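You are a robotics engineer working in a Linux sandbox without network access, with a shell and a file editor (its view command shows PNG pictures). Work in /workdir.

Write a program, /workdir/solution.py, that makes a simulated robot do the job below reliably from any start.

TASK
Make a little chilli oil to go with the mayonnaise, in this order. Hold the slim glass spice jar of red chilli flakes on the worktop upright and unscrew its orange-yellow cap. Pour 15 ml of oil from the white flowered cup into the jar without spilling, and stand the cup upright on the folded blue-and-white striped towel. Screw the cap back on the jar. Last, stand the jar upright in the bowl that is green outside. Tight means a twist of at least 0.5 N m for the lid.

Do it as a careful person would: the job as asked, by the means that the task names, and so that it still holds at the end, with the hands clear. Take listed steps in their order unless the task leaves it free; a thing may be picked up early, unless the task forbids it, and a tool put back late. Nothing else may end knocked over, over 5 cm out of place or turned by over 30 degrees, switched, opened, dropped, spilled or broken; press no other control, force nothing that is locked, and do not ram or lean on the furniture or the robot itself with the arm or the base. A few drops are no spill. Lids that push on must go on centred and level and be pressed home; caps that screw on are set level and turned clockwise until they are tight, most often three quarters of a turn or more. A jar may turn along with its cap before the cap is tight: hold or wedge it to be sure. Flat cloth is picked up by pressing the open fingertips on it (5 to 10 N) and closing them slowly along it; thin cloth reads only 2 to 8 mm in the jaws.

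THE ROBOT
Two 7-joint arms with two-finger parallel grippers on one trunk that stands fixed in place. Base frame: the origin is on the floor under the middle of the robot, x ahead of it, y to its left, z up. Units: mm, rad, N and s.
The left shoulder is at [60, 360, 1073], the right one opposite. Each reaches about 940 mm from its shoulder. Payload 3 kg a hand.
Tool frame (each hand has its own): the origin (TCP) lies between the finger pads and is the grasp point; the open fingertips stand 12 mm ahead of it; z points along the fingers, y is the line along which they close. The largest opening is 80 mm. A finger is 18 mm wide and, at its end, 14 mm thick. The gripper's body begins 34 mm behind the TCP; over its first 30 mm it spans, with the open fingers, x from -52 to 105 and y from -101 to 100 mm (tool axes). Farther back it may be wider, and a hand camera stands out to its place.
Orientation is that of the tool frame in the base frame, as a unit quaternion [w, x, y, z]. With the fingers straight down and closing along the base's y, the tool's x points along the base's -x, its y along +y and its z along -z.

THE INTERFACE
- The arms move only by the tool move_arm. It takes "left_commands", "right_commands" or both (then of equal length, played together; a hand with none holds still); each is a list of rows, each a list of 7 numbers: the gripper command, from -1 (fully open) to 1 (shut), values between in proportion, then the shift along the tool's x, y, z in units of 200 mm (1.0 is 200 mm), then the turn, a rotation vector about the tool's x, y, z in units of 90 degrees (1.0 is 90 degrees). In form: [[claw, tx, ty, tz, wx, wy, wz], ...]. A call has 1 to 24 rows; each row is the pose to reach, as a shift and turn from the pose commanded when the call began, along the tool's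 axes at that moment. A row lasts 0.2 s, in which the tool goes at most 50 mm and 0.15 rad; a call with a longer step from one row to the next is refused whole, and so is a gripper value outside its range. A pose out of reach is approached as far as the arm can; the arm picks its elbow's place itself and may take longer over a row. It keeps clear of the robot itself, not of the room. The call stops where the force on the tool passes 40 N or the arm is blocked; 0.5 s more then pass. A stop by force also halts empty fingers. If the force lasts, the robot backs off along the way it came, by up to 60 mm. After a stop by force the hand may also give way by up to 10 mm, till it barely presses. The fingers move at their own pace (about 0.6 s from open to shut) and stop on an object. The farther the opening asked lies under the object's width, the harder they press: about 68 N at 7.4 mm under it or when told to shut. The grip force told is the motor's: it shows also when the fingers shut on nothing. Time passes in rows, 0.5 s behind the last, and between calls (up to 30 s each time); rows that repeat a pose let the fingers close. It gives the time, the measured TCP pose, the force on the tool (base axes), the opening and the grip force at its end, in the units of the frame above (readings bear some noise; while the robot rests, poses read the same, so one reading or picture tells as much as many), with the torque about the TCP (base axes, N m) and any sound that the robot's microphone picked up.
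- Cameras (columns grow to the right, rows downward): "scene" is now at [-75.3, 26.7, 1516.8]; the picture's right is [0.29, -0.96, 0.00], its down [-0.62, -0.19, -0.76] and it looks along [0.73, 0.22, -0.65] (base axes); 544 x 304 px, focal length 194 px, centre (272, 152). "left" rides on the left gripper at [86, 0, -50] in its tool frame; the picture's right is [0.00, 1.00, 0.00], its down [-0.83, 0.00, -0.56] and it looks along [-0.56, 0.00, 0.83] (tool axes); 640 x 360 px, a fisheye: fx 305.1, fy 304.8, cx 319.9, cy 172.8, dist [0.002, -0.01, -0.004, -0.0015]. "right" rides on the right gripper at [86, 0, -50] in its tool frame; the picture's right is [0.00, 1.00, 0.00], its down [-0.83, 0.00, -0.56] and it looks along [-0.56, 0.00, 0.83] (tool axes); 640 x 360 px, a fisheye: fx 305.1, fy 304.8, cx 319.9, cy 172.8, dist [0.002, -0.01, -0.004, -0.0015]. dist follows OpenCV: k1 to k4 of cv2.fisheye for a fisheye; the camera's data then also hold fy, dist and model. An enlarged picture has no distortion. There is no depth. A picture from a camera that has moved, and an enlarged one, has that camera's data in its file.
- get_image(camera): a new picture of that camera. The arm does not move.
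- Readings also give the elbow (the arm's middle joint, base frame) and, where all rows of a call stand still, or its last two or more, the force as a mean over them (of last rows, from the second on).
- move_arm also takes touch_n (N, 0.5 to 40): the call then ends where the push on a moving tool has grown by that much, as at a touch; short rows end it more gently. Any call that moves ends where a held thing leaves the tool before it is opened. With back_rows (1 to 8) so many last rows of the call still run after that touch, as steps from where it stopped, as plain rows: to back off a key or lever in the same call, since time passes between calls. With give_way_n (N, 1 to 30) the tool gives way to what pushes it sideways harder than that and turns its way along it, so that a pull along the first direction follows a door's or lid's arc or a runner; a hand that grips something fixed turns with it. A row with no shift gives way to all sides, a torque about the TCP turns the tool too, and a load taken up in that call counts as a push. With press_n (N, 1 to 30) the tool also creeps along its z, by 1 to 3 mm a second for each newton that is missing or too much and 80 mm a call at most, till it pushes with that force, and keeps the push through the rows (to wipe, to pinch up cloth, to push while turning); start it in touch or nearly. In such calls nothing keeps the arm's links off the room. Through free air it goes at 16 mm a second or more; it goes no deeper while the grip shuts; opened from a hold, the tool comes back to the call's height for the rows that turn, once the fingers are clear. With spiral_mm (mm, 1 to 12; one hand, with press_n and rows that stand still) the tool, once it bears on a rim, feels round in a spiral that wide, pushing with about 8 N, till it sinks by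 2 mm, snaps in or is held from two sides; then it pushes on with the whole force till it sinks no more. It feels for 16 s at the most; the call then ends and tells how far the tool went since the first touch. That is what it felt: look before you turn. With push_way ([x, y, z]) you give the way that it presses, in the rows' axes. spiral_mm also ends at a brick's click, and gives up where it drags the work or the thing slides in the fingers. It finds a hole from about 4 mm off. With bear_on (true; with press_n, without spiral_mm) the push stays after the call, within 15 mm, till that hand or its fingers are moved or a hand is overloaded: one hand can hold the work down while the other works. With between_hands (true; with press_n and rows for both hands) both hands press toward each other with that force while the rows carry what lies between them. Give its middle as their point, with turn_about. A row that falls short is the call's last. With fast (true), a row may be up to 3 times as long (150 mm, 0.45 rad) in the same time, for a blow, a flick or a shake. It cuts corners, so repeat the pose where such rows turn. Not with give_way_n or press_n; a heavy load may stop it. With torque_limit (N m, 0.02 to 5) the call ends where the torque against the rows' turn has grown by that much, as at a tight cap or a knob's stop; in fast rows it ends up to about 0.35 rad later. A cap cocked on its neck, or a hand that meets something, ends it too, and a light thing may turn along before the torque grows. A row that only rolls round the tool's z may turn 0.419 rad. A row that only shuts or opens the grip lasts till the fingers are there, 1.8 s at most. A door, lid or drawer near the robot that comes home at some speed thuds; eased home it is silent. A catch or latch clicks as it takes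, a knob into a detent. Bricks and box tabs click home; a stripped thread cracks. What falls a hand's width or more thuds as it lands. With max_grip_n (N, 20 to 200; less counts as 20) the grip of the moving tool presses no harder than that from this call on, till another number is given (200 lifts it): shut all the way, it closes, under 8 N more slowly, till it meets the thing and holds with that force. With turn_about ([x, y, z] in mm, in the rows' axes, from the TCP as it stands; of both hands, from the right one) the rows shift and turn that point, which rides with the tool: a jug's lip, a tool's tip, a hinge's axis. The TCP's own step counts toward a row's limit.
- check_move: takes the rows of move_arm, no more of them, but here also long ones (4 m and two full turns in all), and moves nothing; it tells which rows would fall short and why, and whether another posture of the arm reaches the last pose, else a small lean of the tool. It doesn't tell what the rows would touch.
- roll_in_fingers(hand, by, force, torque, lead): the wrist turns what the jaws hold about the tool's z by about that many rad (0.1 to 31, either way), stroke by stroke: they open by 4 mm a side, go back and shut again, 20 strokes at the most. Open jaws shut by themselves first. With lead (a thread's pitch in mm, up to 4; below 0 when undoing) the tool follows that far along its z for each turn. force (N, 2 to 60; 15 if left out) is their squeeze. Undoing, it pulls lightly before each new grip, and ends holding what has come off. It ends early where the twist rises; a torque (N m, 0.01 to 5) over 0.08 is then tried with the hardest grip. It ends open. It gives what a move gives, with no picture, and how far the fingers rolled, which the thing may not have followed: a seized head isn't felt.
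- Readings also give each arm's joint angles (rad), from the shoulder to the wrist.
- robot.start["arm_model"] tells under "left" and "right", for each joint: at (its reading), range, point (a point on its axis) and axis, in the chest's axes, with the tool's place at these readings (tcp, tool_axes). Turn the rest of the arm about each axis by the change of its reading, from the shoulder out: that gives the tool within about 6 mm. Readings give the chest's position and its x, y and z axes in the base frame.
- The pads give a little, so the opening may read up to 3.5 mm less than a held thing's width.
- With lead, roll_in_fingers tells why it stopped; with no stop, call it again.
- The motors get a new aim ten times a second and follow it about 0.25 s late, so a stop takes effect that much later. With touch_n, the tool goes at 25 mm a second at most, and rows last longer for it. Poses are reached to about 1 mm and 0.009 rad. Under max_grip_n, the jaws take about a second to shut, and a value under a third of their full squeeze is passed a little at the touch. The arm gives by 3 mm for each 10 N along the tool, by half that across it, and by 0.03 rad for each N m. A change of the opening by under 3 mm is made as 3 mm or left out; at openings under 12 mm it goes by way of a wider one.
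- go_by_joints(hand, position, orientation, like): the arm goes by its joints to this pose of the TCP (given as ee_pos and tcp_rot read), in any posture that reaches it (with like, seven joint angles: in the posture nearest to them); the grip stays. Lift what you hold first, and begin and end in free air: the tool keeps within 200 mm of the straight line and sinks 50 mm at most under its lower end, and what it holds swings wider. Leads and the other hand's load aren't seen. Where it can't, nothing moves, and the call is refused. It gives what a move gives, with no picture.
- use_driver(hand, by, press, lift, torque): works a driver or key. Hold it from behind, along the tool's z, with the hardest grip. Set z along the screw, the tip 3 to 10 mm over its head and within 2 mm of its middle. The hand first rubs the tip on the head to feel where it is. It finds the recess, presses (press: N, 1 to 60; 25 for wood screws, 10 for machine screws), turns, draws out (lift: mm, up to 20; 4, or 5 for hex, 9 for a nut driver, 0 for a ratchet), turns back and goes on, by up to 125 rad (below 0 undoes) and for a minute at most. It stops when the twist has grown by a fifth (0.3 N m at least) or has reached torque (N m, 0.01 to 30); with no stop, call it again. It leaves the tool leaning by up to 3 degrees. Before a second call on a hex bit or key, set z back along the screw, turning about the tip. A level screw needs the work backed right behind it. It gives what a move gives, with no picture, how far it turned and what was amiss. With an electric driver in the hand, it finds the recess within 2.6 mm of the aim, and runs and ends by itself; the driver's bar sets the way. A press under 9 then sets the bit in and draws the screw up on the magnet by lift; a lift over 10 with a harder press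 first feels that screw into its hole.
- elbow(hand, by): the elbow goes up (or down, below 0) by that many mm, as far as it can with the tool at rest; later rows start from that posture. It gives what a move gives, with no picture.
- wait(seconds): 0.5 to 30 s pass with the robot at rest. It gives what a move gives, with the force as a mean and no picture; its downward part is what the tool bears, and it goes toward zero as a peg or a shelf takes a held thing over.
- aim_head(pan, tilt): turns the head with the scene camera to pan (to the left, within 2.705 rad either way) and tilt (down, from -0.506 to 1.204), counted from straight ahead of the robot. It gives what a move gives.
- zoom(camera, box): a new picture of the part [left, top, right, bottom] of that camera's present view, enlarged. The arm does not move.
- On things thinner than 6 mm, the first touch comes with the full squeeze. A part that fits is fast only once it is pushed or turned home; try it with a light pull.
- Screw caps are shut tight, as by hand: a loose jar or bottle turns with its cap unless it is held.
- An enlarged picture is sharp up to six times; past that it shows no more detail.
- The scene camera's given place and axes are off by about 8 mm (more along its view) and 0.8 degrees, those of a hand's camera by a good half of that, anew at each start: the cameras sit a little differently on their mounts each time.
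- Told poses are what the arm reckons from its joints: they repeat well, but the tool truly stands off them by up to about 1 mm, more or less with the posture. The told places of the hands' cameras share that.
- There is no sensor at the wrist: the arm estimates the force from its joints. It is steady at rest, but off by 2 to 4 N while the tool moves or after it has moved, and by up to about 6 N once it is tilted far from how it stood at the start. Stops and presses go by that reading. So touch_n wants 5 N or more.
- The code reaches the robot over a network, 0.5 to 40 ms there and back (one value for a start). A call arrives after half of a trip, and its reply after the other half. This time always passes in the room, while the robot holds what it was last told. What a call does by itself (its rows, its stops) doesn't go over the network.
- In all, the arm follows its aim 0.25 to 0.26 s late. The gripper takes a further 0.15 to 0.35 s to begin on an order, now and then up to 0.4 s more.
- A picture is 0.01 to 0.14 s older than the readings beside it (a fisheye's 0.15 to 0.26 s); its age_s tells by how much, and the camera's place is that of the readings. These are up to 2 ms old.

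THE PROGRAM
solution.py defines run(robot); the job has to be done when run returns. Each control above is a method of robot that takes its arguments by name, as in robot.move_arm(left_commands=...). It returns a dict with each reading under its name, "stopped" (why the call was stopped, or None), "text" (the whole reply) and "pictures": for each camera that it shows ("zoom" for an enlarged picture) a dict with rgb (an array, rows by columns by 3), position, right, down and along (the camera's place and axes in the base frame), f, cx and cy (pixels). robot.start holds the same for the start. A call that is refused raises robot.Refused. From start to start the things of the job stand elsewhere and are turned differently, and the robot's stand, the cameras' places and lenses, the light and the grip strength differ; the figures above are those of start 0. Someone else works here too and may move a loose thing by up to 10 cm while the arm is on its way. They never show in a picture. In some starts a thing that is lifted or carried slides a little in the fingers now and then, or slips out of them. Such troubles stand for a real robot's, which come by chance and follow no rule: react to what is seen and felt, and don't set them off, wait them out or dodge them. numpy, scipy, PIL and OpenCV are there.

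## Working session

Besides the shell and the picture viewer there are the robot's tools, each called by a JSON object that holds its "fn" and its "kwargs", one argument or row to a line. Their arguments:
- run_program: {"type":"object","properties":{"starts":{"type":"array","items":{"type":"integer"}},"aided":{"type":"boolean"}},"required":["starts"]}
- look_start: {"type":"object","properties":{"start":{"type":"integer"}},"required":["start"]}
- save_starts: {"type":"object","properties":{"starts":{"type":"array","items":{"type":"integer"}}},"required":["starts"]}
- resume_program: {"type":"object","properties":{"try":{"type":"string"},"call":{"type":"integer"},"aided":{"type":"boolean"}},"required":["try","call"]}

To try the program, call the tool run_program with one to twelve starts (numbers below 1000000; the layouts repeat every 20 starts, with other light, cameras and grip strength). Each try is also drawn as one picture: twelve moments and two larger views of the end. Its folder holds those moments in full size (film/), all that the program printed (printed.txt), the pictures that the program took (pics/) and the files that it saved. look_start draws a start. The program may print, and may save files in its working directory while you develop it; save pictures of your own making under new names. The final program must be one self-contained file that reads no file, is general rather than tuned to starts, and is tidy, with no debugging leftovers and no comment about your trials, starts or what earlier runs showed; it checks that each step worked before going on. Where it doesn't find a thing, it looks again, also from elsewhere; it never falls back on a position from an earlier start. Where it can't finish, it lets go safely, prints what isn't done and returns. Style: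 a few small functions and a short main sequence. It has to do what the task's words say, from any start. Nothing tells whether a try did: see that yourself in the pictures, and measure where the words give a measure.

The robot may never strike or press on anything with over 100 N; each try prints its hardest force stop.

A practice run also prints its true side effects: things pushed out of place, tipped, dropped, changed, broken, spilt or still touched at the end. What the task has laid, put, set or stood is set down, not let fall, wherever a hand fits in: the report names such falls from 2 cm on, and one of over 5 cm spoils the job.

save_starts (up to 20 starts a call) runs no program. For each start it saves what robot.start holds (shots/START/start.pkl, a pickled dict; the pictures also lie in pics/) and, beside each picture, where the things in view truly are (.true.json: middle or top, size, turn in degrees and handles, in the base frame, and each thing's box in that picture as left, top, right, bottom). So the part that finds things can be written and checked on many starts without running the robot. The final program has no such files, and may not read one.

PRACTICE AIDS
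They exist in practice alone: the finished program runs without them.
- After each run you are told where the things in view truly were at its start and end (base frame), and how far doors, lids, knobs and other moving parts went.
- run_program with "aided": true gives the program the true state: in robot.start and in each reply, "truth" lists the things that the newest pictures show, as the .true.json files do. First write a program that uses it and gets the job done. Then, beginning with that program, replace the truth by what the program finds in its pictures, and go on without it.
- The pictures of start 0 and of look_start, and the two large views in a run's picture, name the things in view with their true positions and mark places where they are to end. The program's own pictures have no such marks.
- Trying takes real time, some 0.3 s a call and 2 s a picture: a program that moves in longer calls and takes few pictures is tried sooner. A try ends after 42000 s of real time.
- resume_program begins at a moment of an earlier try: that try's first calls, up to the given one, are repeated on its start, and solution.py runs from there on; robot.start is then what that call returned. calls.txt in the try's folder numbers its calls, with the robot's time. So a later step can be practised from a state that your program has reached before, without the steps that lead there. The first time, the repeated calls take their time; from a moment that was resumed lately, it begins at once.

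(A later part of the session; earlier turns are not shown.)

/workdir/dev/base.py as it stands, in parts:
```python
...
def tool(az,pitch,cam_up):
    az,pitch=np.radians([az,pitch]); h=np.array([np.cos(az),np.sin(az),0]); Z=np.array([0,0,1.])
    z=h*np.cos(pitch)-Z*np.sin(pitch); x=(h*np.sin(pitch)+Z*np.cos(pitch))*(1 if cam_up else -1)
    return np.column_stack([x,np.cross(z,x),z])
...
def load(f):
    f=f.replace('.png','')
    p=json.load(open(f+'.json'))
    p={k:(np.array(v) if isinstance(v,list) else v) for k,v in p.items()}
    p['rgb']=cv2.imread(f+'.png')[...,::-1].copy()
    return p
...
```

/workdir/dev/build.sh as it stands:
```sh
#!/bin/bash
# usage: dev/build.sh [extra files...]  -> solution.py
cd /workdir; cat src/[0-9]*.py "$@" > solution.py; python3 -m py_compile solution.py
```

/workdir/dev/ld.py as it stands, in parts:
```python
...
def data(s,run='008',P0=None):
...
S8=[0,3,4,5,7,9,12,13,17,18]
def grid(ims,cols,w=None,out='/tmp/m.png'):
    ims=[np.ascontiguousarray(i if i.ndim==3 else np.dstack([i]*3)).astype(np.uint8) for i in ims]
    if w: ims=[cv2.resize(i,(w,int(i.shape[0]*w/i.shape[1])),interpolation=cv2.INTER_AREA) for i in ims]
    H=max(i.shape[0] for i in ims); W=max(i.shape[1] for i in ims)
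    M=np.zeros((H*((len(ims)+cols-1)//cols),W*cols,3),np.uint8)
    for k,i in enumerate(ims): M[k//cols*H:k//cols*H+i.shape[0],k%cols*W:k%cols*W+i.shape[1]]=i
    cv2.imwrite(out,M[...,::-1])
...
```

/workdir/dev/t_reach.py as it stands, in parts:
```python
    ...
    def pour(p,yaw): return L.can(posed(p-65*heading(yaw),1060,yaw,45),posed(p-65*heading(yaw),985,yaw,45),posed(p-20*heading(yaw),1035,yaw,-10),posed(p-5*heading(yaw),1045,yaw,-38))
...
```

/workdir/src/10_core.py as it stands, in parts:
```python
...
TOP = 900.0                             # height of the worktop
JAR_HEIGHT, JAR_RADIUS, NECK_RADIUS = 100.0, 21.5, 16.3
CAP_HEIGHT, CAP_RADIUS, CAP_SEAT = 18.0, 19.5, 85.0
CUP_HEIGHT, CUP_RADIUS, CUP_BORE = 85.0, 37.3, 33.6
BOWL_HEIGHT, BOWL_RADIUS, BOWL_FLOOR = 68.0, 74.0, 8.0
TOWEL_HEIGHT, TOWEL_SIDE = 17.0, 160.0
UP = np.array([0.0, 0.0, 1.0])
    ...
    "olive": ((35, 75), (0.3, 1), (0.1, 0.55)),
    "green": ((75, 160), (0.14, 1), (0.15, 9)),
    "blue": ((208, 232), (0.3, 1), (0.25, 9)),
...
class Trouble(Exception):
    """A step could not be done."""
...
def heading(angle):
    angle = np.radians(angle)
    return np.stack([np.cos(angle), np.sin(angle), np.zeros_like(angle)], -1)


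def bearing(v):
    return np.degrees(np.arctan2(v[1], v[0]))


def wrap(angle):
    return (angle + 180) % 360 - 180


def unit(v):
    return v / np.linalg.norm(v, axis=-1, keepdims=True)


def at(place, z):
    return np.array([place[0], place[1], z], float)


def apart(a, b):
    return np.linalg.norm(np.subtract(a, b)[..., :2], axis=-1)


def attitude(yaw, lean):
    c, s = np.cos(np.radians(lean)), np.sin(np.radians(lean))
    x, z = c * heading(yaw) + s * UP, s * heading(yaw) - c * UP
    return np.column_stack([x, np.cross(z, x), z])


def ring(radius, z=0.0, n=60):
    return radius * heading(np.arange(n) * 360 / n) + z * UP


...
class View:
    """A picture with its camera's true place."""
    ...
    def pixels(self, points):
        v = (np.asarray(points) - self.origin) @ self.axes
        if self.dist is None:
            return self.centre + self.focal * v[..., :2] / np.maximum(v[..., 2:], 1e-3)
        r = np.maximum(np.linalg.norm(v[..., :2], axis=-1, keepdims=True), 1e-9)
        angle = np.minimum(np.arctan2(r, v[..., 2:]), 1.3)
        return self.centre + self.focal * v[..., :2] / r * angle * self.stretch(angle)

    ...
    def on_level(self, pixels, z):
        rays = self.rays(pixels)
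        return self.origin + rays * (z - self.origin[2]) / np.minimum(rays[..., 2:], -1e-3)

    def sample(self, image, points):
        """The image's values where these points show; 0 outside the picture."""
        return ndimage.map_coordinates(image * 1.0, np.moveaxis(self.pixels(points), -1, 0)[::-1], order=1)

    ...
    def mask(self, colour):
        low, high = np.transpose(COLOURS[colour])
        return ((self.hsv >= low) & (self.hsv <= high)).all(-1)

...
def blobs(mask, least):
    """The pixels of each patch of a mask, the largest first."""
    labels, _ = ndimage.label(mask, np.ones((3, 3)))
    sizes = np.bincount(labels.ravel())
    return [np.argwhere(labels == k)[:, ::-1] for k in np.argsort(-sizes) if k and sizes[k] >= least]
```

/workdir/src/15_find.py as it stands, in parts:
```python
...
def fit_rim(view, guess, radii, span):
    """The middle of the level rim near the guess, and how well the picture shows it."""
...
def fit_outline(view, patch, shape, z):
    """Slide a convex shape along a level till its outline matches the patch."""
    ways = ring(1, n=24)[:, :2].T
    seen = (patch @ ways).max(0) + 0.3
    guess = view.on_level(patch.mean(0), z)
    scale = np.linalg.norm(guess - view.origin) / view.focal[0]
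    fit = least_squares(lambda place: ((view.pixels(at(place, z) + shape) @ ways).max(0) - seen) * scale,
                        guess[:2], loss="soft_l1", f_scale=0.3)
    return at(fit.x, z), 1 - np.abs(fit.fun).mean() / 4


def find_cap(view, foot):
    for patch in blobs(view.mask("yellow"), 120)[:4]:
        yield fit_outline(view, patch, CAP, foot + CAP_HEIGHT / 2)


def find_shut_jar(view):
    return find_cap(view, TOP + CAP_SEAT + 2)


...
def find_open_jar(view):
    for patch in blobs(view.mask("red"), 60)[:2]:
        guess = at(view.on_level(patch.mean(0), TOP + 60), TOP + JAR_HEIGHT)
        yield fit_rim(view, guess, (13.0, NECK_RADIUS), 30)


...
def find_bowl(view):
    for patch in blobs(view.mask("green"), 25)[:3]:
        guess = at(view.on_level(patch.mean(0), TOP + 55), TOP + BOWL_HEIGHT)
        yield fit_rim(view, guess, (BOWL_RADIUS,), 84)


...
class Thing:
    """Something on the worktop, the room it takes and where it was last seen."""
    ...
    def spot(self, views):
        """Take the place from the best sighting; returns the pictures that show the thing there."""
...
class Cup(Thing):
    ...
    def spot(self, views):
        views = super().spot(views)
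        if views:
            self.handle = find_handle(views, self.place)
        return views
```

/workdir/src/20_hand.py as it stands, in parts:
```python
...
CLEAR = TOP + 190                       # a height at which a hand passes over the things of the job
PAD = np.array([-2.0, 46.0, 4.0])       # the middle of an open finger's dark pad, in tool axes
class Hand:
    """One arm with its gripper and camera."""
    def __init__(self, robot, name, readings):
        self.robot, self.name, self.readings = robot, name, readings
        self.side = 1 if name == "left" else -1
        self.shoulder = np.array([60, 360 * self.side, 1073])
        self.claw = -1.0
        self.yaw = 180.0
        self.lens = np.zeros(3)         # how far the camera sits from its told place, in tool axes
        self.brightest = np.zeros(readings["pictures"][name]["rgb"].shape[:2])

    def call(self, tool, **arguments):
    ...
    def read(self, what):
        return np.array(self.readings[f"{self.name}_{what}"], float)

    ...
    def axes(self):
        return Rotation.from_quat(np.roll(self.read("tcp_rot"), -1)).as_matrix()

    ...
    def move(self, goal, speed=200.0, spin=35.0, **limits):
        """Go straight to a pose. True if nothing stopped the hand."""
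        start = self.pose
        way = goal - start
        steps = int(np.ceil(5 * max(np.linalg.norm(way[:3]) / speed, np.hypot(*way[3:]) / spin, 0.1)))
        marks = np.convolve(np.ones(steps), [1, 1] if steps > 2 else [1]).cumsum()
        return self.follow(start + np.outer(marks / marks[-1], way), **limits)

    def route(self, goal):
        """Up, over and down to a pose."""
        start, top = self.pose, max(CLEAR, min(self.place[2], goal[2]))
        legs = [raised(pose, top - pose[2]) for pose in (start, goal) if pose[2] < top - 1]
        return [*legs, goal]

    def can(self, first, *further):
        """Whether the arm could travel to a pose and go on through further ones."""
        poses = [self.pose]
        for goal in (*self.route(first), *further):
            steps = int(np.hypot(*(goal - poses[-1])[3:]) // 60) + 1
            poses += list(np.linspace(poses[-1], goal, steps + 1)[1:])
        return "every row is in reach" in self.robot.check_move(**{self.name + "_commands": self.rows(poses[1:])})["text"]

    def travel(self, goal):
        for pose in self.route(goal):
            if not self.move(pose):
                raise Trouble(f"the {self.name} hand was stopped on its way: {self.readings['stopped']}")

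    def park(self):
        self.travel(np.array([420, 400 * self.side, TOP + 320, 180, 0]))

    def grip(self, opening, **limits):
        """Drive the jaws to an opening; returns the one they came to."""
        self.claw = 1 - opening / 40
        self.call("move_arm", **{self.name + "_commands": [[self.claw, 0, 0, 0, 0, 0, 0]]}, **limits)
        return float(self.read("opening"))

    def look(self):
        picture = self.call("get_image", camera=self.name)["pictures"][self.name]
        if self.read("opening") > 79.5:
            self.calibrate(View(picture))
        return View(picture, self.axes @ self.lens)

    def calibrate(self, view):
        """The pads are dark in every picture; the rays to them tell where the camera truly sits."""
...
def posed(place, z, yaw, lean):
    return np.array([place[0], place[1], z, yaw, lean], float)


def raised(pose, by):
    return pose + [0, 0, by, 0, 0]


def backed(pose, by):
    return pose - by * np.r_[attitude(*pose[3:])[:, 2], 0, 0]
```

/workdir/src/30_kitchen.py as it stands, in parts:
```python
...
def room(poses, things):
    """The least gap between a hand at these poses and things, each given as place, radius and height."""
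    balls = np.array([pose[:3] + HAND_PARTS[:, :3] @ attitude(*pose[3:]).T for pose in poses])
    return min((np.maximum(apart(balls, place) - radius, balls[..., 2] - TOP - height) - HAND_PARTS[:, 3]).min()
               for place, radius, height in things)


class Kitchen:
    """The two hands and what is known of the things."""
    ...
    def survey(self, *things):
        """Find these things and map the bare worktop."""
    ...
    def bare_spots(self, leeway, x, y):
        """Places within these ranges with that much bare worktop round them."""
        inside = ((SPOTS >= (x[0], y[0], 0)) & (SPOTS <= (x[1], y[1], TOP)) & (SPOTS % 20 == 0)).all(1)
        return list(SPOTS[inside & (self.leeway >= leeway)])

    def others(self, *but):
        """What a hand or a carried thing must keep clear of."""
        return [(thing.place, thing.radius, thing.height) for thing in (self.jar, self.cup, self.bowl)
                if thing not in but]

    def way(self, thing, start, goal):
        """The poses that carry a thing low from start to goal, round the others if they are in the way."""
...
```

```bash
cd /workdir && cat >> dev/ld.py <<'E'
def views(run):
    D=pickle.load(open(f'/workdir/runs/{run}/data.pkl','rb')); V=[]
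    for d in D['views']:
        v=View.__new__(View); v.__dict__.update(d); V.append(v)
    D['views']=V; return D
E
cat > /tmp/a.py <<'E'
exec(open('dev/ld.py').read())
ims=[]
for r in ('010_start3','010_start17'):
    D=views(r)
    for v in D['views']:
        line=f'{v.hand[0]} {v.lens}'
        for n,f in (('jar',find_shut_jar),('cup',find_cup),('bowl',find_bowl),('towel',find_towel)):
            c=sorted(f(v),key=lambda c:-c[1])
            line+=f' |{n} {(c[0][0]-D["truth"][n])[:2].round(1)} {c[0][1]:.2f}' if c and c[0][1]>0 else f' |{n} -'
        print(line); ims.append(v.rgb)
    ims.append(cv2.resize(np.clip(D['leeway'].reshape(-1,90)*3,0,255),(522,360),interpolation=cv2.INTER_NEAREST))
grid(ims,5,384)
E
python3 /tmp/a.py
```

```text
r [-3.42 -0.85  5.06] |jar - |cup [ 0.2 -1.2] 0.88 |bowl [-2.4 -0.4] 0.73 |towel [-12.3 -17. ] 0.66
l [-4.23 -1.05  6.51] |jar - |cup - |bowl [-22.1 109.4] 0.44 |towel [-6.9 -3.9] 0.86
r [-3.53 -0.49  4.47] |jar [-2.8 -2.2] 0.93 |cup [ 0.1 -2.7] 0.93 |bowl [-0.1 -3.2] 0.89 |towel [-10.7 -17.1] 0.64
l [-4.1  -0.57  6.06] |jar [-6.2 -2.5] 0.70 |cup - |bowl [21.4 88.2] 0.28 |towel [-4.6 -2.8] 0.83
r [0. 0. 0.] |jar [-8.3 -5.1] 0.56 |cup [-0.2 -2.3] 0.76 |bowl - |towel [ -9.5 -30.7] 0.59
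l [0. 0. 0.] |jar [-1.5 -3.2] 0.54 |cup - |bowl [-1.7 -3.3] 0.51 |towel [-1.2 -7.4] 0.79
r [-0.22 -6.43 -7.56] |jar [-0.8 -6.2] 0.69 |cup [ 671.  -208.4] 0.26 |bowl [ 3.1 -4.6] 0.42 |towel [ -1.3 -28.1] 0.64
l [ 1.57  3.84 -2.38] |jar [-0.4  0.4] 0.61 |cup [ 682.2 -201.8] 0.42 |bowl [123.2  95.6] 0.22 |towel [19.5 -7.6] 0.29
r [-0.22 -6.2  -7.94] |jar [ -2.4 -11. ] 0.63 |cup [ 1.6 -7.9] 0.48 |bowl - |towel [ -4.  -38.1] 0.57
l [ 1.8   4.14 -2.39] |jar [-0.4 -1.1] 0.76 |cup - |bowl [-1.4 -1.5] 0.90 |towel [  0.6 -14.2] 0.68
l [ 1.44  3.66 -2.67] |jar - |cup - |bowl [72.7 71.7] 0.33 |towel -
l [ 1.4   3.5  -2.57] |jar [-0.6 -0.1] 0.62 |cup [ 732.9 -245.1] 0.34 |bowl - |towel [ 9.5 -0.4] 0.57
```

View /tmp/m.png

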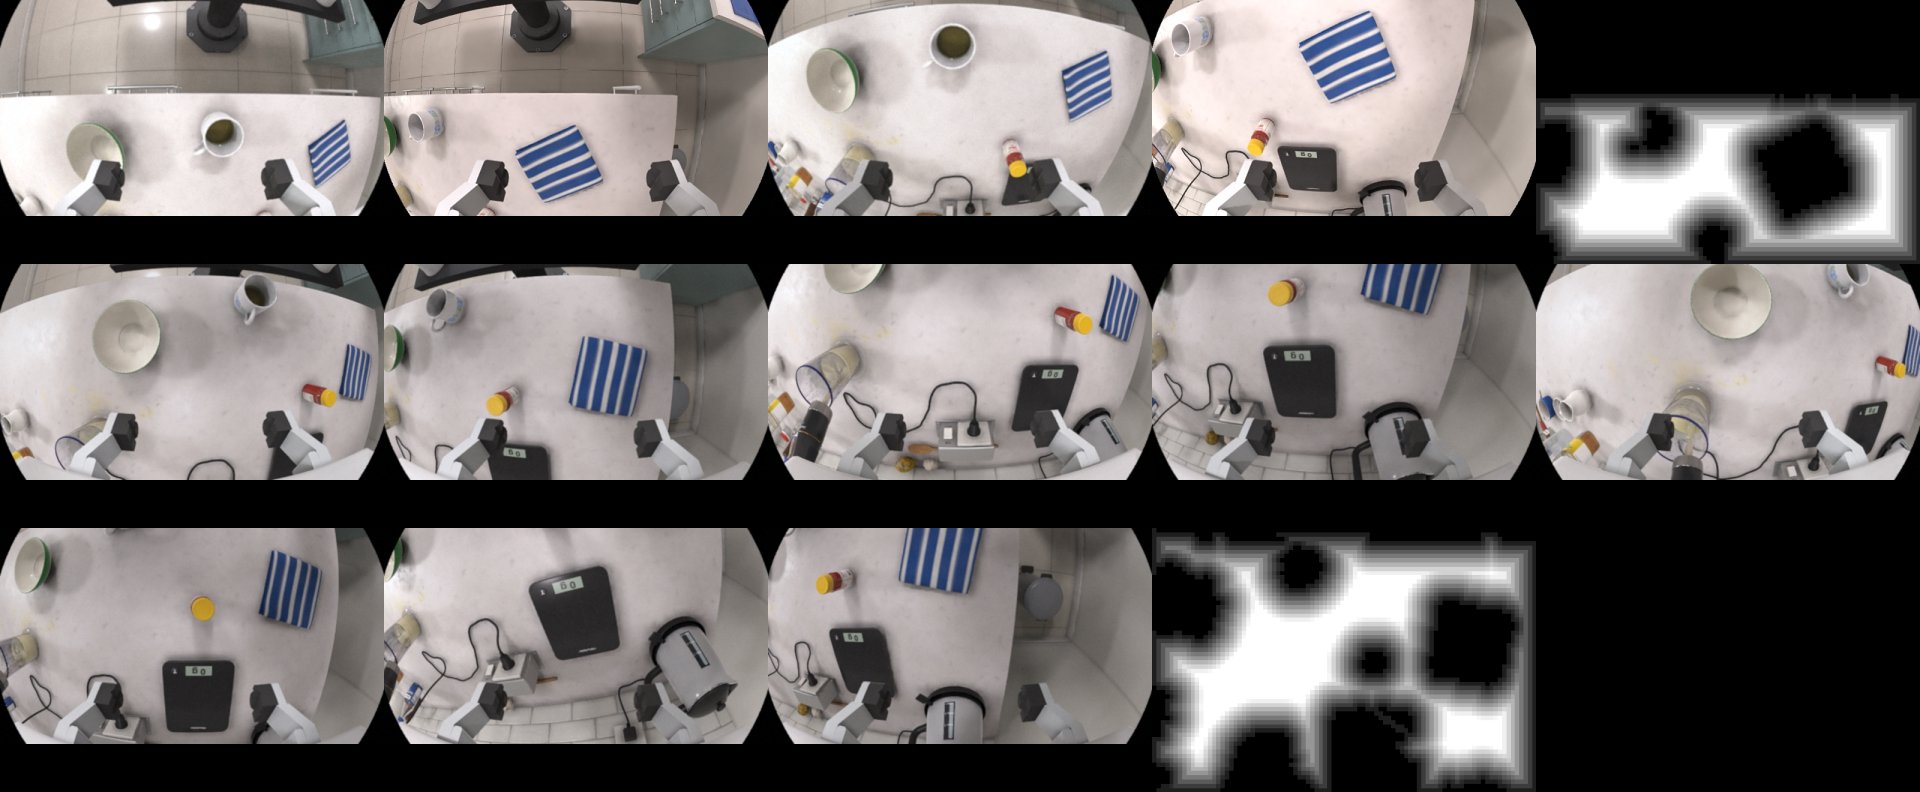

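```bash
cd /workdir && python3 - <<'E'
p='/workdir/src/15_find.py'; s=open(p).read()
s=s.replace('''    guess = view.on_level(patch.mean(0), z)
    scale = np.linalg.norm(guess - view.origin) / view.focal[0]
    fit = least_squares(lambda place: ((view.pixels(at(place, z) + shape) @ ways).max(0) - seen) * scale,
                        guess[:2], loss="soft_l1", f_scale=0.3)
    return at(fit.x, z), 1 - np.abs(fit.fun).mean() / 4
''','''
    def misfit(trial):
        return (view.pixels(at(trial, z) + shape) @ ways).max(0) - seen + trial[2]

    fit = least_squares(misfit, [*view.on_level(patch.mean(0), z)[:2], 0], loss="soft_l1", f_scale=0.7)
    blur = max(abs(fit.x[2]) - 1, 0)
    return at(fit.x, z), 1 - 4 * (2 * np.abs(fit.fun).mean() + blur) / np.sqrt(len(patch) / np.pi)
''').replace("(patch @ ways).max(0) + 0.3","(patch @ ways).max(0) + 0.5")
s=s.replace('''    for patch in blobs(view.mask("green"), 25)[:3]:
        guess = at(view.on_level(patch.mean(0), TOP + 55), TOP + BOWL_HEIGHT)
        yield fit_rim(view, guess, (BOWL_RADIUS,), 84)
''','''    green = ndimage.binary_dilation(view.mask("green"), iterations=2)
    for patch in blobs(ndimage.binary_opening(view.mask("cream"), iterations=3), 700)[:3]:
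        guess = at(view.on_level(patch.mean(0), TOP + 55), TOP + BOWL_HEIGHT)
        place, score = fit_rim(view, guess, (BOWL_RADIUS,), 45)
        yield place, score * min(1, 4 * view.sample(green, place + ring(BOWL_RADIUS)).mean())
''')
open(p,'w').write(s)
p='/workdir/src/10_core.py'; s=open(p).read()
s=s.replace('"green": ((75, 160), (0.14, 1), (0.15, 9)),','"green": ((62, 160), (0.08, 1), (0.15, 9)),\n    "cream": ((25, 75), (0.05, 0.3), (0.6, 9)),')
open(p,'w').write(s)
p='/workdir/src/20_hand.py'; s=open(p).read()
s=s.replace('''        self.brightest = np.zeros(readings["pictures"][name]["rgb"].shape[:2])
''','''        self.brightest = 0.0
        self.calibrate(View(readings["pictures"][name]))
''')
open(p,'w').write(s)
E
cat > /tmp/a.py <<'E'
exec(open('dev/ld.py').read())
L=[]
for r in ('010_start3','010_start17'):
    D=views(r); L+=[(r[-2:],v,D['truth']) for v in D['views']]
for s in S8:
    D=data(s,P0=PAD); T={'jar':D['jar']}
    if 'green bowl' in D['truth']: T['bowl']=np.array(D['truth']['green bowl']['centre'])
    else: T['bowl']=np.array([0,0,0.])
    L+=[(s,D['views'][n],T) for n in ('sR','sL','jarL')]
R={}
for r,v,T in L:
    for n,t,f in (('jar','jar',find_shut_jar),('loose','jar',find_loose_cap),('bowl','bowl',find_bowl)):
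        for p,sc in f(v):
            if T[t][0]==0: continue
            good=apart(p,T[t])<15 and n!='loose'
            R.setdefault((n,good),[]).append(round(float(sc),2))
for k,x in R.items(): print(k,sorted(x)[::-1][:45])
E
python3 /tmp/a.py
```

```text
('bowl', np.False_) [0.19, 0.05, 0.05, 0.04, 0.04, 0.04, 0.04, 0.03, 0.03, 0.03, 0.03, 0.03, 0.02, 0.02, 0.01, 0.01, 0.01, 0.0, 0.0, 0.0, 0.0, 0.0, 0.0, 0.0, 0.0, 0.0, 0.0, 0.0, 0.0, 0.0, 0.0, 0.0, 0.0, 0.0, 0.0, 0.0, 0.0, 0.0, 0.0, 0.0, 0.0, 0.0, 0.0, 0.0, 0.0]
('bowl', True) [0.91, 0.9, 0.9, 0.89, 0.89, 0.88, 0.86, 0.84, 0.83, 0.82, 0.82, 0.81, 0.76, 0.74, 0.73, 0.68, 0.51, 0.42, 0.38, 0.38]
('jar', True) [0.92, 0.9, 0.9, 0.89, 0.89, 0.89, 0.88, 0.88, 0.87, 0.87, 0.86, 0.86, 0.85, 0.85, 0.85, 0.84, 0.84, 0.83, 0.82, 0.82, 0.82, 0.81, 0.81, 0.79, 0.78, 0.78, 0.77, 0.76, 0.76, 0.75, 0.75, 0.71, 0.62, 0.49, -1.78]
('jar', np.False_) [-0.14, -1.77, -2.6, -3.08, -3.08, -3.25, -3.31, -3.53, -3.68, -4.07, -5.48]
('loose', np.False_) [0.72, 0.49, 0.46, 0.42, 0.41, 0.4, 0.4, 0.4, 0.38, 0.36, 0.36, 0.35, 0.34, 0.32, 0.3, 0.3, 0.28, 0.26, 0.23, 0.22, 0.2, 0.16, 0.16, 0.12, -0.17, -0.49, -0.51, -0.52, -0.52, -0.58, -0.6, -0.61, -0.69, -0.69, -0.73, -0.78, -0.91, -1.25, -1.4, -3.75, -3.76, -3.92, -3.98, -4.24, -4.35]
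```

```bash
cd /workdir && cat > src/40_handling.py <<'E'
# ---------------------------------------------------------------- taking, carrying and setting down

LIFT = 25                               # things are carried this low over the worktop


def take(hand, thing, pose, standoff=60, width=None):
    """Look at the thing from close by, correct the pose by what is seen, go in and grip."""
    planned = thing.place
    for _ in range(3):
        hand.travel(backed(pose, standoff))
        before = thing.place
        if not thing.spot([hand.look()]) or apart(thing.place, planned) > 25:
            raise Trouble(f"the {thing.name} is not where it was")
        pose = moved(pose, thing.place - before)
        if apart(thing.place, before) < 3:
            break
    hand.move(backed(pose, 35), speed=80)
    if not hand.move(pose, touch_n=12):
        raise Trouble(f"the hand met something at the {thing.name}")
    if abs(hand.grip(0) - (width or thing.width)) > 4:
        raise Trouble(f"the fingers missed the {thing.name}")
    return pose


def carry(hand, thing, poses, speed=90):
    for pose in poses:
        if not hand.move(pose, speed=speed, spin=25) or abs(hand.read("opening") - thing.width) > 8:
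            raise Trouble(f"the {thing.name} slipped or met something")


def set_down(hand, pose):
    """Lower what the hand holds till it stands."""
    if hand.move(raised(pose, 5), touch_n=10):
        hand.move(raised(pose, -4), speed=6, touch_n=6)


def let_go(hand):
    hand.grip(80)
    hand.move(backed(hand.pose, 60), speed=100)


def ways_from_above(kitchen, thing, goal, heights, turns):
    """Hands and poses that could move a thing to the goal, the handiest first."""
    hands = sorted((kitchen.right, kitchen.left), key=lambda h: apart([thing.place, goal], h.shoulder).max())
    for lean in (0, -15) if thing is kitchen.cap else (0, -15, -30):
        for hand in hands:
            here, there = (180 + bearing(place - hand.shoulder) for place in (thing.place, goal))
            if turns:
                across = [wrap(thing.handle + angle - here) for angle in (0, 180, 30, -30, 150, -150)]
                yaws = sorted(((here + by, here + by + turn) for by in across for turn in turns),
                              key=lambda pair: max(abs(pair[0] - here), abs(pair[1] - there)))[:4]
            else:
                yaws = [(here + by, there + by) for by in (0, 35, -35, 70, -70)]
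            for first, last in yaws:
                yield hand, posed(thing.place, heights[0], first, lean), posed(goal, heights[1], last, lean)


def take_from_above(kitchen, thing, goal, heights, turns=(), lift=LIFT):
    """Take a thing so that it can be set down at the goal. Returns the hand and both its poses."""
    for hand, start, end in ways_from_above(kitchen, thing, goal, heights, turns):
        if (room([start, end], kitchen.others(thing, kitchen.jar if heights[0] != heights[1] else None)) > 8
                and hand.can(backed(start, 60), start, raised(start, lift), raised(end, lift), end)):
            return hand, take(hand, thing, start), end
    raise Trouble(f"no hand can move the {thing.name}")


def shift(kitchen, thing, goal, turns=()):
    """Move the shut jar or the cup to another place on the worktop."""
    height = TOP + (GRIP_CAP if thing is kitchen.jar else CUP_HEIGHT - 14)
    hand, start, end = take_from_above(kitchen, thing, goal, (height, height), turns)
    carry(hand, thing, [raised(start, LIFT), *kitchen.way(thing, raised(start, LIFT), raised(end, LIFT))])
    set_down(hand, end)
    let_go(hand)
    confirm(hand, thing, goal)


def confirm(hand, thing, goal):
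    if not thing.spot([hand.look()]) or apart(thing.place, goal) > 20:
        raise Trouble(f"the {thing.name} does not stand where it was put")
    hand.park()


E
cat > src/50_cap.py <<'E'
# ---------------------------------------------------------------- the cap

GRIP_CAP = CAP_SEAT + 11                # height of the fingers on the cap of the standing jar
STROKE, LEAD = 70, 3.3                  # one swing of the hand, and the thread's rise in a turn


def working_poses(place, yaw):
    """The left hand holds the jar from the side; the right one swings round the cap, slanted away from it."""
    first = max(220, yaw - 60)
    return [posed(place - 2 * heading(yaw), TOP + 64, yaw, 83),
            *(posed(place, TOP + GRIP_CAP, first + turn, -50) for turn in (0, STROKE / 2, STROKE))]


def working_room(place, yaw):
    hold, *swing = working_poses(place, yaw)
    return [hold, backed(hold, 45), backed(hold, 90), *swing, *(backed(pose, 60) for pose in swing)]


def choose_work_spot(kitchen, cup_to_towel):
    """Where to work on the jar, and the holding hand's yaw. What can stay where it is, stays."""
    jar, cup = kitchen.jar, kitchen.cup
    fixed = kitchen.others(jar, cup) + [(kitchen.towel.place, cup.radius, TOWEL_HEIGHT + CUP_HEIGHT)] * cup_to_towel
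    spots = kitchen.bare_spots(50, (480, 660), (-80, 200))
    if 465 < jar.place[0] < 675 and -95 < jar.place[1] < 215:
        spots.append(jar.place)

    def cost(choice):
        place, yaw = choice
        poses = working_room(place, yaw)
        gap, cup_gap = room(poses, fixed), room(poses, kitchen.others(jar, kitchen.bowl))
        if apart(place, cup.place) < 150:
            cup_gap = 0
        return (25 * max(25 - gap, 0) + min(25 * max(25 - cup_gap, 0), 250 if cup_to_towel else np.inf)
                + 150 * (place is not jar.place) + 0.4 * apart(place, (540, 50, 0)) + abs(yaw - 275) / 2)

    return min(((place, yaw) for place in spots for yaw in range(250, 311, 15) if yaw < 300 or place[1] > -20), key=cost)


def move_cup_aside(kitchen, work_spot, poses):
    """Stand the cup clear of these poses, turned so that the left hand can take it to pour."""
    cup = kitchen.cup
    spots = [spot for spot in kitchen.bare_spots(55, (400, 660), (-140, 300)) + [cup.place]
             if apart(spot, [work_spot, kitchen.jar.place, kitchen.bowl.place]).min() > 165
             and spot[0] < 690 + min(spot[1], 0) * 0.6 and spot[1] > -150
             and room(poses, [(spot, cup.radius, cup.height)]) > 28]
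    if not spots:
        raise Trouble("there is no free place for the cup")
    turns = [wrap(handle - cup.handle) for handle in (30, 60, 90)]
    shift(kitchen, cup, min(spots, key=lambda spot: apart(spot, cup.place)), turns)


def grip_jar_and_cap(kitchen, cup_to_towel):
    """Clear a place to work, then take the jar with the left hand and its cap with the right one."""
    jar = kitchen.jar
    place, yaw = choose_work_spot(kitchen, cup_to_towel)
    poses = working_room(place, yaw)
    if cup_to_towel and (room(poses, kitchen.others(jar)) < 14 or apart(place, kitchen.cup.place) < 150):
        move_cup_aside(kitchen, place, poses)
    if place is not jar.place:
        shift(kitchen, jar, place)
    if room(working_room(jar.place, yaw), kitchen.others(jar)) < 5:
        raise Trouble("there is no room for the hands at the jar")
    take(kitchen.left, jar, working_poses(jar.place, yaw)[0], standoff=90, width=2 * JAR_RADIUS - 1)
    return take(kitchen.right, jar, working_poses(jar.place, yaw)[1 if cup_to_towel else 3])


def regrip(hand, pose):
    hand.grip(2 * CAP_RADIUS + 12)
    if not hand.move(pose) or abs(hand.grip(0) - 2 * CAP_RADIUS) > 4:
        raise Trouble("the fingers lost the cap")


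def is_free(hand):
    """Pull at the cap a little: off its thread, it follows the hand."""
    pose = hand.pose
    hand.move(raised(pose, 4), speed=10)
    rise = hand.place[2] - pose[2]
    print('  pull', round(rise,1), hand.read("wrist_force"))
    hand.move(pose, speed=10)
    return rise > 2.8


def unscrew_cap(kitchen):
    hand = kitchen.right
    pose = grip_jar_and_cap(kitchen, cup_to_towel=True)
    for stroke in range(14):
        pose = raised(pose, LEAD * STROKE / 360 * (stroke < 7))
        if not hand.move(turned(pose, STROKE), spin=25):
            raise Trouble("the cap does not turn")
        if stroke >= 4 and is_free(hand):
            return part_hands(kitchen)
        regrip(hand, pose)
    raise Trouble("the cap does not come off")


def part_hands(kitchen):
    for hand in (kitchen.right, kitchen.left):
        let_go(hand)
        hand.park()


def lay_cap_down(kitchen):
    jar, cap = kitchen.jar, kitchen.cap
    spots = [spot for spot in kitchen.bare_spots(50, (400, 720), (-260, 120))
             if min(apart(spot, place) - radius for place, radius, _ in kitchen.others()) > 115]
    if not spots:
        raise Trouble("there is no free place for the cap")
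    goal = min(spots, key=lambda spot: apart(spot, jar.place - (0, 140, 0)))
    hand, start, end = take_from_above(kitchen, jar, goal, (TOP + CAP_SEAT + 19, TOP + 15))
    over = raised(end, start[2] - end[2] + 18)
    carry(hand, cap, [raised(start, 18), over, raised(end, 20)])
    set_down(hand, end)
    let_go(hand)
    jar.finder = find_open_jar
    confirm(hand, cap, goal)


def put_cap_on(kitchen):
    jar, cap = kitchen.jar, kitchen.cap
    hand, start, end = take_from_above(kitchen, cap, jar.place, (TOP + 15, TOP + CAP_SEAT + 19))
    carry(hand, cap, [raised(start, end[2] - start[2] + 22), raised(end, 22)])
    view = hand.look()
    print('  mouth', [(p.round(1), round(s,2)) for p, s in find_open_jar(view)], jar.place.round(1))
    set_down(hand, end)
    print('  set at', hand.pose.round(1), hand.read('wrist_force'))
    let_go(hand)
    jar.finder = find_shut_jar
    confirm(hand, jar, end[:3])


def tighten_cap(kitchen):
    hand = kitchen.right
    pose = raised(grip_jar_and_cap(kitchen, cup_to_towel=False), 3)
    for stroke in range(12):
        pose = raised(pose, -LEAD * STROKE / 360)
        ok = hand.move(turned(pose, -STROKE), spin=12, torque_limit=0.7, press_n=5, push_way=(hand.axes.T @ -UP).tolist())
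        print('  screw', hand.pose.round(1), hand.read('wrist_force'), hand.read('moment'), hand.readings['stopped'])
        if not ok:
            return part_hands(kitchen)
        regrip(hand, pose)
    raise Trouble("the cap does not get tight")


def stand_jar_in_bowl(kitchen):
    jar, bowl = kitchen.jar, kitchen.bowl
    lift = BOWL_HEIGHT + 12
    height = TOP + GRIP_CAP
    hand, start, end = take_from_above(kitchen, jar, bowl.place, (height, height + BOWL_FLOOR), lift=lift)
    beside = posed(bowl.place + 125 * unit(at(start, 0) - at(end, 0)), height + LIFT, *end[3:])
    carry(hand, jar, [raised(start, LIFT), *kitchen.way(jar, raised(start, LIFT), beside), raised(beside, lift - LIFT),
                      raised(end, lift - BOWL_FLOOR)])
    before = bowl.place
    if not bowl.spot([hand.look()]):
        raise Trouble("the bowl is not where it was")
    end = moved(end, bowl.place - before)
    carry(hand, jar, [raised(end, lift - BOWL_FLOOR), raised(end, 20)])
    set_down(hand, end)
    let_go(hand)
    jar.finder = lambda view: find_cap(view, TOP + BOWL_FLOOR + CAP_SEAT)
    confirm(hand, jar, bowl.place)


E
python3 - <<'E'
p='/workdir/src/20_hand.py'; s=open(p).read()
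s=s.replace('''def backed(pose, by):''','''def moved(pose, by):
    return pose + [by[0], by[1], 0, 0, 0]


def turned(pose, by):
    return pose + [0, 0, 0, by, 0]


def backed(pose, by):''')
s=s.replace('''        start, top = self.pose, max(CLEAR, min(self.place[2], goal[2]))
''','''        start, top = self.pose, max(CLEAR, min(self.place[2], goal[2]))
        if np.abs(goal - start).max() < 30:
            return [goal]
''')
open(p,'w').write(s)
E
cat > dev/hooks.py <<'E'
import pickle,time,traceback
def true_places(T):
    T={t['name']:t for t in T}; o={}
    if 'flowered cup' in T: c=T['flowered cup']; o['cup']=np.array(c['centre'])-2.7*heading(c['yaw'])-12.2*heading(c['yaw']+90); o['handle']=c['yaw']+57.5
    for k,n in (('jar','chilli flakes jar'),('towel','folded tea towel'),('bowl','green bowl'),('cap','lid')):
        if n in T: o[k]=np.array(T[n]['centre'])
    return o,T
DEV={'views':[],'truth':[]}
def lidstate(h):
    T={t['name']:t for t in h.readings.get('truth',[])}
    return {n[:3]:(T[n]['centre'],T[n]['yaw'],T[n]['tilt']) for n in ('lid','chilli flakes jar') if n in T}
_look=Hand.look
def _mylook(h,*a,**k):
    v=_look(h,*a,**k); DEV['truth']=h.readings.get('truth',[])
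    DEV['views'].append(dict(v.__dict__,tcp=h.place,tool=h.axes,lens=h.lens,hand=h.name,truth=true_places(DEV['truth'])[0],opening=h.read('opening'),step=DEV.get('step'))); v.tool=h.axes; v.hand=h.name; return v
Hand.look=_mylook
_spot=Thing.spot
def _myspot(t,views):
    r=_spot(t,views); T=true_places(DEV['truth'])[0]
    if len(views)==1 and t.name in T:
        v=views[0]; e=(t.place-T[t.name])@attitude(bearing(v.tool[:,1])+90,0)
        print(f'  {v.hand[0]} sees {t.name}', f'{e[0]:.1f} {e[1]:.1f}' if r else 'NOT')
    return r
Thing.spot=_myspot
def dump(): pickle.dump(DEV,open('data.pkl','wb'))
E
cat > dev/t_main.py <<'E'
def run(robot):
    k=Kitchen(robot)
    try:
        k.survey(k.jar,k.cup,k.bowl,k.towel)
        for step in (unscrew_cap,lay_cap_down,put_cap_on,tighten_cap,stand_jar_in_bowl):
            DEV['step']=step.__name__; print(step.__name__,k.left.readings['clock'],lidstate(k.left)); step(k)
    except Exception: traceback.print_exc(limit=-3,file=__import__('sys').stdout); print(k.left.readings['stopped'])
    dump()
E
dev/build.sh dev/hooks.py dev/t_main.py
```

```text
(no output)
```

{"fn": "run_program", "kwargs": {
  "starts": [1],
  "aided": true
}}

```text
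start 1: the program ran to its end; ended at 59 s after 36 calls; force stops 0; side effects: chilli flakes jar is still touched; picture: runs/011_start1/film.png
truly, at the start (base frame, mm): chilli flakes jar middle [612.0, 41.0, 950.0], turned -46.0 degrees; flowered cup middle [486.0, -168.0, 943.0], turned 72.0 degrees; folded tea towel middle [526.0, 390.0, 908.0], turned 119.0 degrees; dip bowl top [425.0, -448.0, 908.0], turned 28.0 degrees; lid middle [612.0, 41.0, 994.0], turned -46.0 degrees; speed dial middle [782.0, -391.0, 1269.0], turned to 0.0 degrees (shut 0.0, open 160.0); kitchen scale tare button middle [734.0, 55.0, 919.0], slid to -0.0 (shut 0.0, open 2.0); stick blender middle [769.0, -396.0, 1171.0], turned -70.0 degrees; kitchen scale middle [820.0, 110.0, 909.0], turned -90.0 degrees; kettle lid middle [976.0, 364.0, 1115.0], turned to -0.0 degrees (shut 0.0, open 82.0); kettle switch middle [902.0, 282.0, 938.0], turned to 0.0 degrees (shut 0.0, open 14.0)
truly, at the end (base frame, mm): chilli flakes jar middle [521.0, 78.0, 950.0], turned -47.0 degrees; flowered cup middle [486.0, -168.0, 943.0], turned 72.0 degrees; folded tea towel middle [526.0, 390.0, 908.0], turned 119.0 degrees; dip bowl top [425.0, -448.0, 908.0], turned 28.0 degrees; lid middle [521.0, 78.0, 995.0], turned -47.0 degrees; kitchen scale tare button middle [734.0, 55.0, 919.0], slid to -0.0 (shut 0.0, open 2.0); kitchen scale middle [820.0, 110.0, 909.0], turned -90.0 degrees; blender plug middle [870.0, -90.0, 952.0], turned -90.0 degrees; kettle switch middle [902.0, 282.0, 938.0], turned to 0.0 degrees (shut 0.0, open 14.0); socket switch middle [891.0, -157.0, 952.0], turned to 9.0 degrees (shut -9.0, open 9.0)
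truly, parts that move: speed dial turns from 0 (shut) to 160 (open) degrees: 0 at the start, 0 to 0 on the way, 0 at the end; kitchen scale tare button slides from 0 (shut) to 2 (open) mm: -0 at the start, -0 to -0 on the way, -0 at the end; kettle lid turns from 0 (shut) to 82 (open) degrees: -0 at the start, -0 to -0 on the way, -0 at the end; kettle switch turns from 0 (shut) to 14 (open) degrees: 0 at the start, 0 to 0 on the way, 0 at the end; socket switch turns from -9 (shut) to 9 (open) degrees: 9 at the start, 9 to 9 on the way, 9 at the end; blender turbo key slides from 0 (shut) to 2 (open) mm: -0 at the start, -0 to -0 on the way, -0 at the end; blender on key slides from 0 (shut) to 2 (open) mm: -0 at the start, -0 to -0 on the way, -0 at the end
unscrew_cap 14.1 {'chi': ([612.0, 41.0, 950.0], -46.0, 0)}
  l sees jar 1.7 -0.2
  l sees jar 2.1 0.0
  l sees jar -3.6 0.7
  r sees jar NOT
Traceback (most recent call last):
  File "solution.py", line 659, in unscrew_cap
    pose = grip_jar_and_cap(kitchen, cup_to_towel=True)
  File "solution.py", line 638, in grip_jar_and_cap
    return take(kitchen.right, jar, working_poses(jar.place, yaw)[1 if cup_to_towel else 3])
  File "solution.py", line 505, in take
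    raise Trouble(f"the {thing.name} is not where it was")
<run_path>.Trouble: the jar is not where it was
None
```

```bash
cd /workdir && python3 - <<'E'
p='/workdir/src/40_handling.py'; s=open(p).read()
a=s.index('def take(hand'); b=s.index('def carry(')
s=s[:a]+'''def sight(hand, thing, vantage):
    """Look at the thing from close by, and follow it till the hand is lined up. Returns how far it was off."""
    planned = thing.place
    for _ in range(3):
        before = thing.place
        hand.travel(moved(vantage, before - planned))
        if not thing.spot([hand.look()]) or apart(thing.place, planned) > 25:
            raise Trouble(f"the {thing.name} is not where it was")
        if apart(thing.place, before) < 4:
            break
    return thing.place - planned


def take(hand, thing, pose, standoff=60, width=None, vantage=None):
    """Correct the pose by a close look, go in and grip. Returns the pose."""
    pose = moved(pose, sight(hand, thing, backed(pose, standoff) if vantage is None else vantage))
    if vantage is not None:
        hand.travel(backed(pose, standoff))
    hand.move(backed(pose, 35), speed=80)
    if not hand.move(pose, touch_n=12):
        raise Trouble(f"the hand met something at the {thing.name}")
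    if abs(hand.grip(0) - (width or thing.width)) > 4:
        raise Trouble(f"the fingers missed the {thing.name}")
    return pose


'''+s[b:]
open(p,'w').write(s)
p='/workdir/src/50_cap.py'; s=open(p).read()
s=s.replace('''    return take(kitchen.right, jar, working_poses(jar.place, yaw)[1 if cup_to_towel else 3])
''','''    _, first, middle, last = working_poses(jar.place, yaw)
    above = posed(jar.place + 70 * heading(middle[3]), CLEAR, middle[3], -25)
    return take(kitchen.right, jar, first if cup_to_towel else last, vantage=above)
''')
s=s.replace('''            return part_hands(kitchen)
        regrip(hand, pose)
    raise Trouble("the cap does not come off")''','''            kitchen.jar.finder = find_loosely_shut_jar
            return part_hands(kitchen)
        regrip(hand, pose)
    raise Trouble("the cap does not come off")''')
s=s.replace('''    jar.finder = find_shut_jar
    confirm(hand, jar, end[:3])''','''    jar.finder = find_loosely_shut_jar
    confirm(hand, jar, end[:3])''')
s=s.replace('''        if not ok:
            return''','''        if not ok:
            kitchen.jar.finder = find_shut_jar
            return''')
open(p,'w').write(s)
p='/workdir/src/15_find.py'; s=open(p).read()
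s=s.replace('''    return find_cap(view, TOP + CAP_SEAT + 2)
''','''    return find_cap(view, TOP + CAP_SEAT)


def find_loosely_shut_jar(view):
    return find_cap(view, TOP + CAP_SEAT + 4)
''')
open(p,'w').write(s)
E
dev/build.sh dev/hooks.py dev/t_main.py
```

```text
(no output)
```

{"fn": "run_program", "kwargs": {
  "starts": [1],
  "aided": true
}}

```text
start 1: the program ran to its end; ended at 66 s after 39 calls; force stops 0; side effects: chilli flakes jar is still touched; picture: runs/012_start1/film.png
truly, at the start (base frame, mm): chilli flakes jar middle [612.0, 41.0, 950.0], turned -46.0 degrees; flowered cup middle [486.0, -168.0, 943.0], turned 72.0 degrees; folded tea towel middle [526.0, 390.0, 908.0], turned 119.0 degrees; dip bowl top [425.0, -448.0, 908.0], turned 28.0 degrees; lid middle [612.0, 41.0, 994.0], turned -46.0 degrees; speed dial middle [782.0, -391.0, 1269.0], turned to 0.0 degrees (shut 0.0, open 160.0); kitchen scale tare button middle [734.0, 55.0, 919.0], slid to -0.0 (shut 0.0, open 2.0); stick blender middle [769.0, -396.0, 1171.0], turned -70.0 degrees; kitchen scale middle [820.0, 110.0, 909.0], turned -90.0 degrees; kettle lid middle [976.0, 364.0, 1115.0], turned to -0.0 degrees (shut 0.0, open 82.0); kettle switch middle [902.0, 282.0, 938.0], turned to 0.0 degrees (shut 0.0, open 14.0)
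truly, at the end (base frame, mm): chilli flakes jar middle [519.0, 80.0, 950.0], turned -47.0 degrees; flowered cup middle [486.0, -168.0, 943.0], turned 72.0 degrees; folded tea towel middle [526.0, 390.0, 908.0], turned 119.0 degrees; dip bowl top [425.0, -448.0, 908.0], turned 28.0 degrees; lid middle [519.0, 79.0, 995.0], turned -47.0 degrees; kitchen scale tare button middle [734.0, 55.0, 919.0], slid to -0.0 (shut 0.0, open 2.0); kitchen scale middle [820.0, 110.0, 909.0], turned -90.0 degrees; blender plug middle [870.0, -90.0, 952.0], turned -90.0 degrees; kettle switch middle [902.0, 282.0, 938.0], turned to 0.0 degrees (shut 0.0, open 14.0); socket switch middle [891.0, -157.0, 952.0], turned to 9.0 degrees (shut -9.0, open 9.0)
truly, parts that move: speed dial turns from 0 (shut) to 160 (open) degrees: 0 at the start, 0 to 0 on the way, 0 at the end; kitchen scale tare button slides from 0 (shut) to 2 (open) mm: -0 at the start, -0 to -0 on the way, -0 at the end; kettle lid turns from 0 (shut) to 82 (open) degrees: -0 at the start, -0 to -0 on the way, -0 at the end; kettle switch turns from 0 (shut) to 14 (open) degrees: 0 at the start, 0 to 0 on the way, 0 at the end; socket switch turns from -9 (shut) to 9 (open) degrees: 9 at the start, 9 to 9 on the way, 9 at the end; blender turbo key slides from 0 (shut) to 2 (open) mm: -0 at the start, -0 to -0 on the way, -0 at the end; blender on key slides from 0 (shut) to 2 (open) mm: -0 at the start, -0 to -0 on the way, -0 at the end
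unscrew_cap 14.1 {'chi': ([612.0, 41.0, 950.0], -46.0, 0)}
  l sees jar 0.3 -0.1
  l sees jar 1.1 -0.4
  l sees jar -0.0 1.4
  r sees jar 1.3 1.1
Traceback (most recent call last):
  File "solution.py", line 672, in unscrew_cap
    pose = grip_jar_and_cap(kitchen, cup_to_towel=True)
  File "solution.py", line 651, in grip_jar_and_cap
    return take(kitchen.right, jar, first if cup_to_towel else last, vantage=above)
  File "solution.py", line 522, in take
    raise Trouble(f"the hand met something at the {thing.name}")
<run_path>.Trouble: the hand met something at the jar
stopped in row 1 (right hand): the force on the tool changed by as much as was asked (hand on the other arm); the commanded pose now lies on the row's line, as far along as the tool got
```

```bash
cd /workdir && tail -8 runs/012_start1/calls.txt | cut -c1-250; ls runs/012_start1/film; python3 - <<'E'
from PIL import Image
im=Image.open('runs/012_start1/film.png'); print(im.size)
im.crop((0,int(im.height*0.45),im.width,im.height)).save('/tmp/m.png')
E
```

```text
32 53.1 s move_arm
33 54.7 s move_arm
34 59.0 s move_arm
35 59.0 s get_image
36 61.6 s move_arm
37 62.9 s move_arm
38 64.2 s move_arm
39 66.1 s move_arm
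00_0s.png
01_6s.png
02_14s.png
03_19s.png
04_26s.png
05_31s.png
06_37s.png
07_46s.png
08_53s.png
09_59s.png
10_64s.png
11_66s.png
(1280, 1000)
```

View /tmp/m.png

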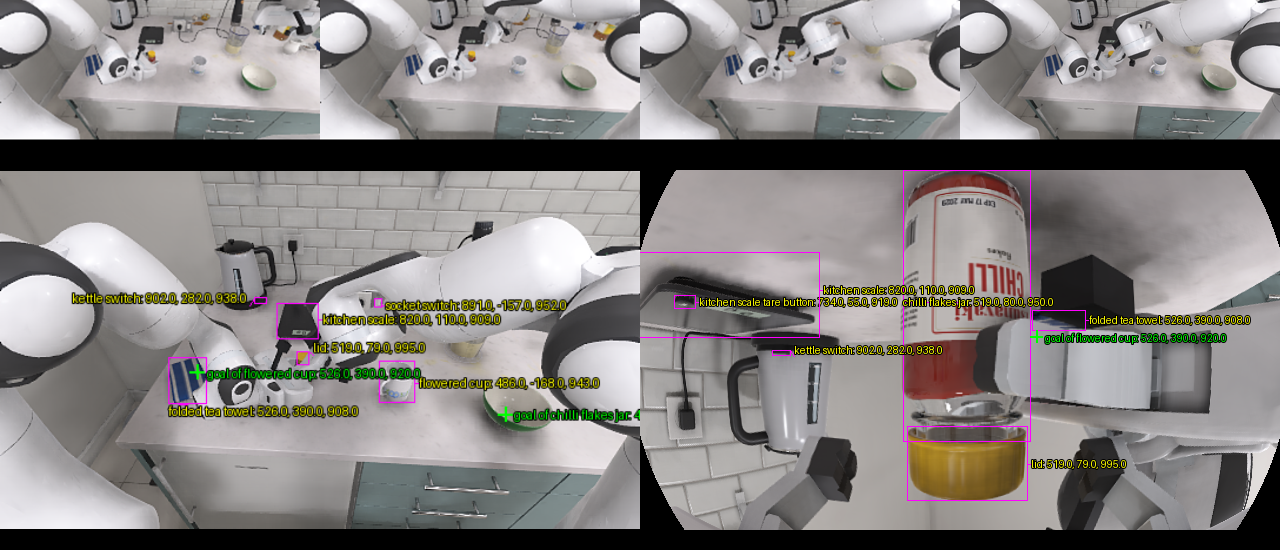

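```bash
cd /workdir && python3 - <<'E'
p='/workdir/src/40_handling.py'; s=open(p).read()
s=s.replace('''    if vantage is not None:
        hand.travel(backed(pose, standoff))
    hand.move(backed(pose, 35), speed=80)
''','''    hand.grip(min(thing.width + 14, 80))
    if vantage is not None:
        hand.travel(backed(pose, standoff))
    hand.move(backed(pose, 35), speed=80)
''')
s=s.replace('''    hand.grip(80)
    hand.move(backed(hand.pose, 60), speed=100)
''','''    hand.grip(min(hand.read("opening") + 14, 80))
    hand.move(backed(hand.pose, 60), speed=100)
    hand.grip(80)
''')
open(p,'w').write(s)
p='/workdir/src/50_cap.py'; s=open(p).read()
s=s.replace("first = max(220, yaw - 60)","first = max(220, yaw - 50)").replace("posed(place - 2 * heading(yaw), TOP + 64, yaw, 83)","posed(place - 4 * heading(yaw), TOP + 63, yaw, 84)")
s=s.replace("posed(place, TOP + GRIP_CAP, first + turn, -50)","posed(place, TOP + GRIP_CAP + 1.5, first + turn, -50)")
s=s.replace("for yaw in range(250, 311, 15) if yaw < 300 or place[1] > -20)","for yaw in range(250, 301, 10))")
s=s.replace("hand.grip(2 * CAP_RADIUS + 12)","hand.grip(2 * CAP_RADIUS + 10)")
open(p,'w').write(s)
E
dev/build.sh dev/hooks.py dev/t_main.py
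```

```text
(no output)
```

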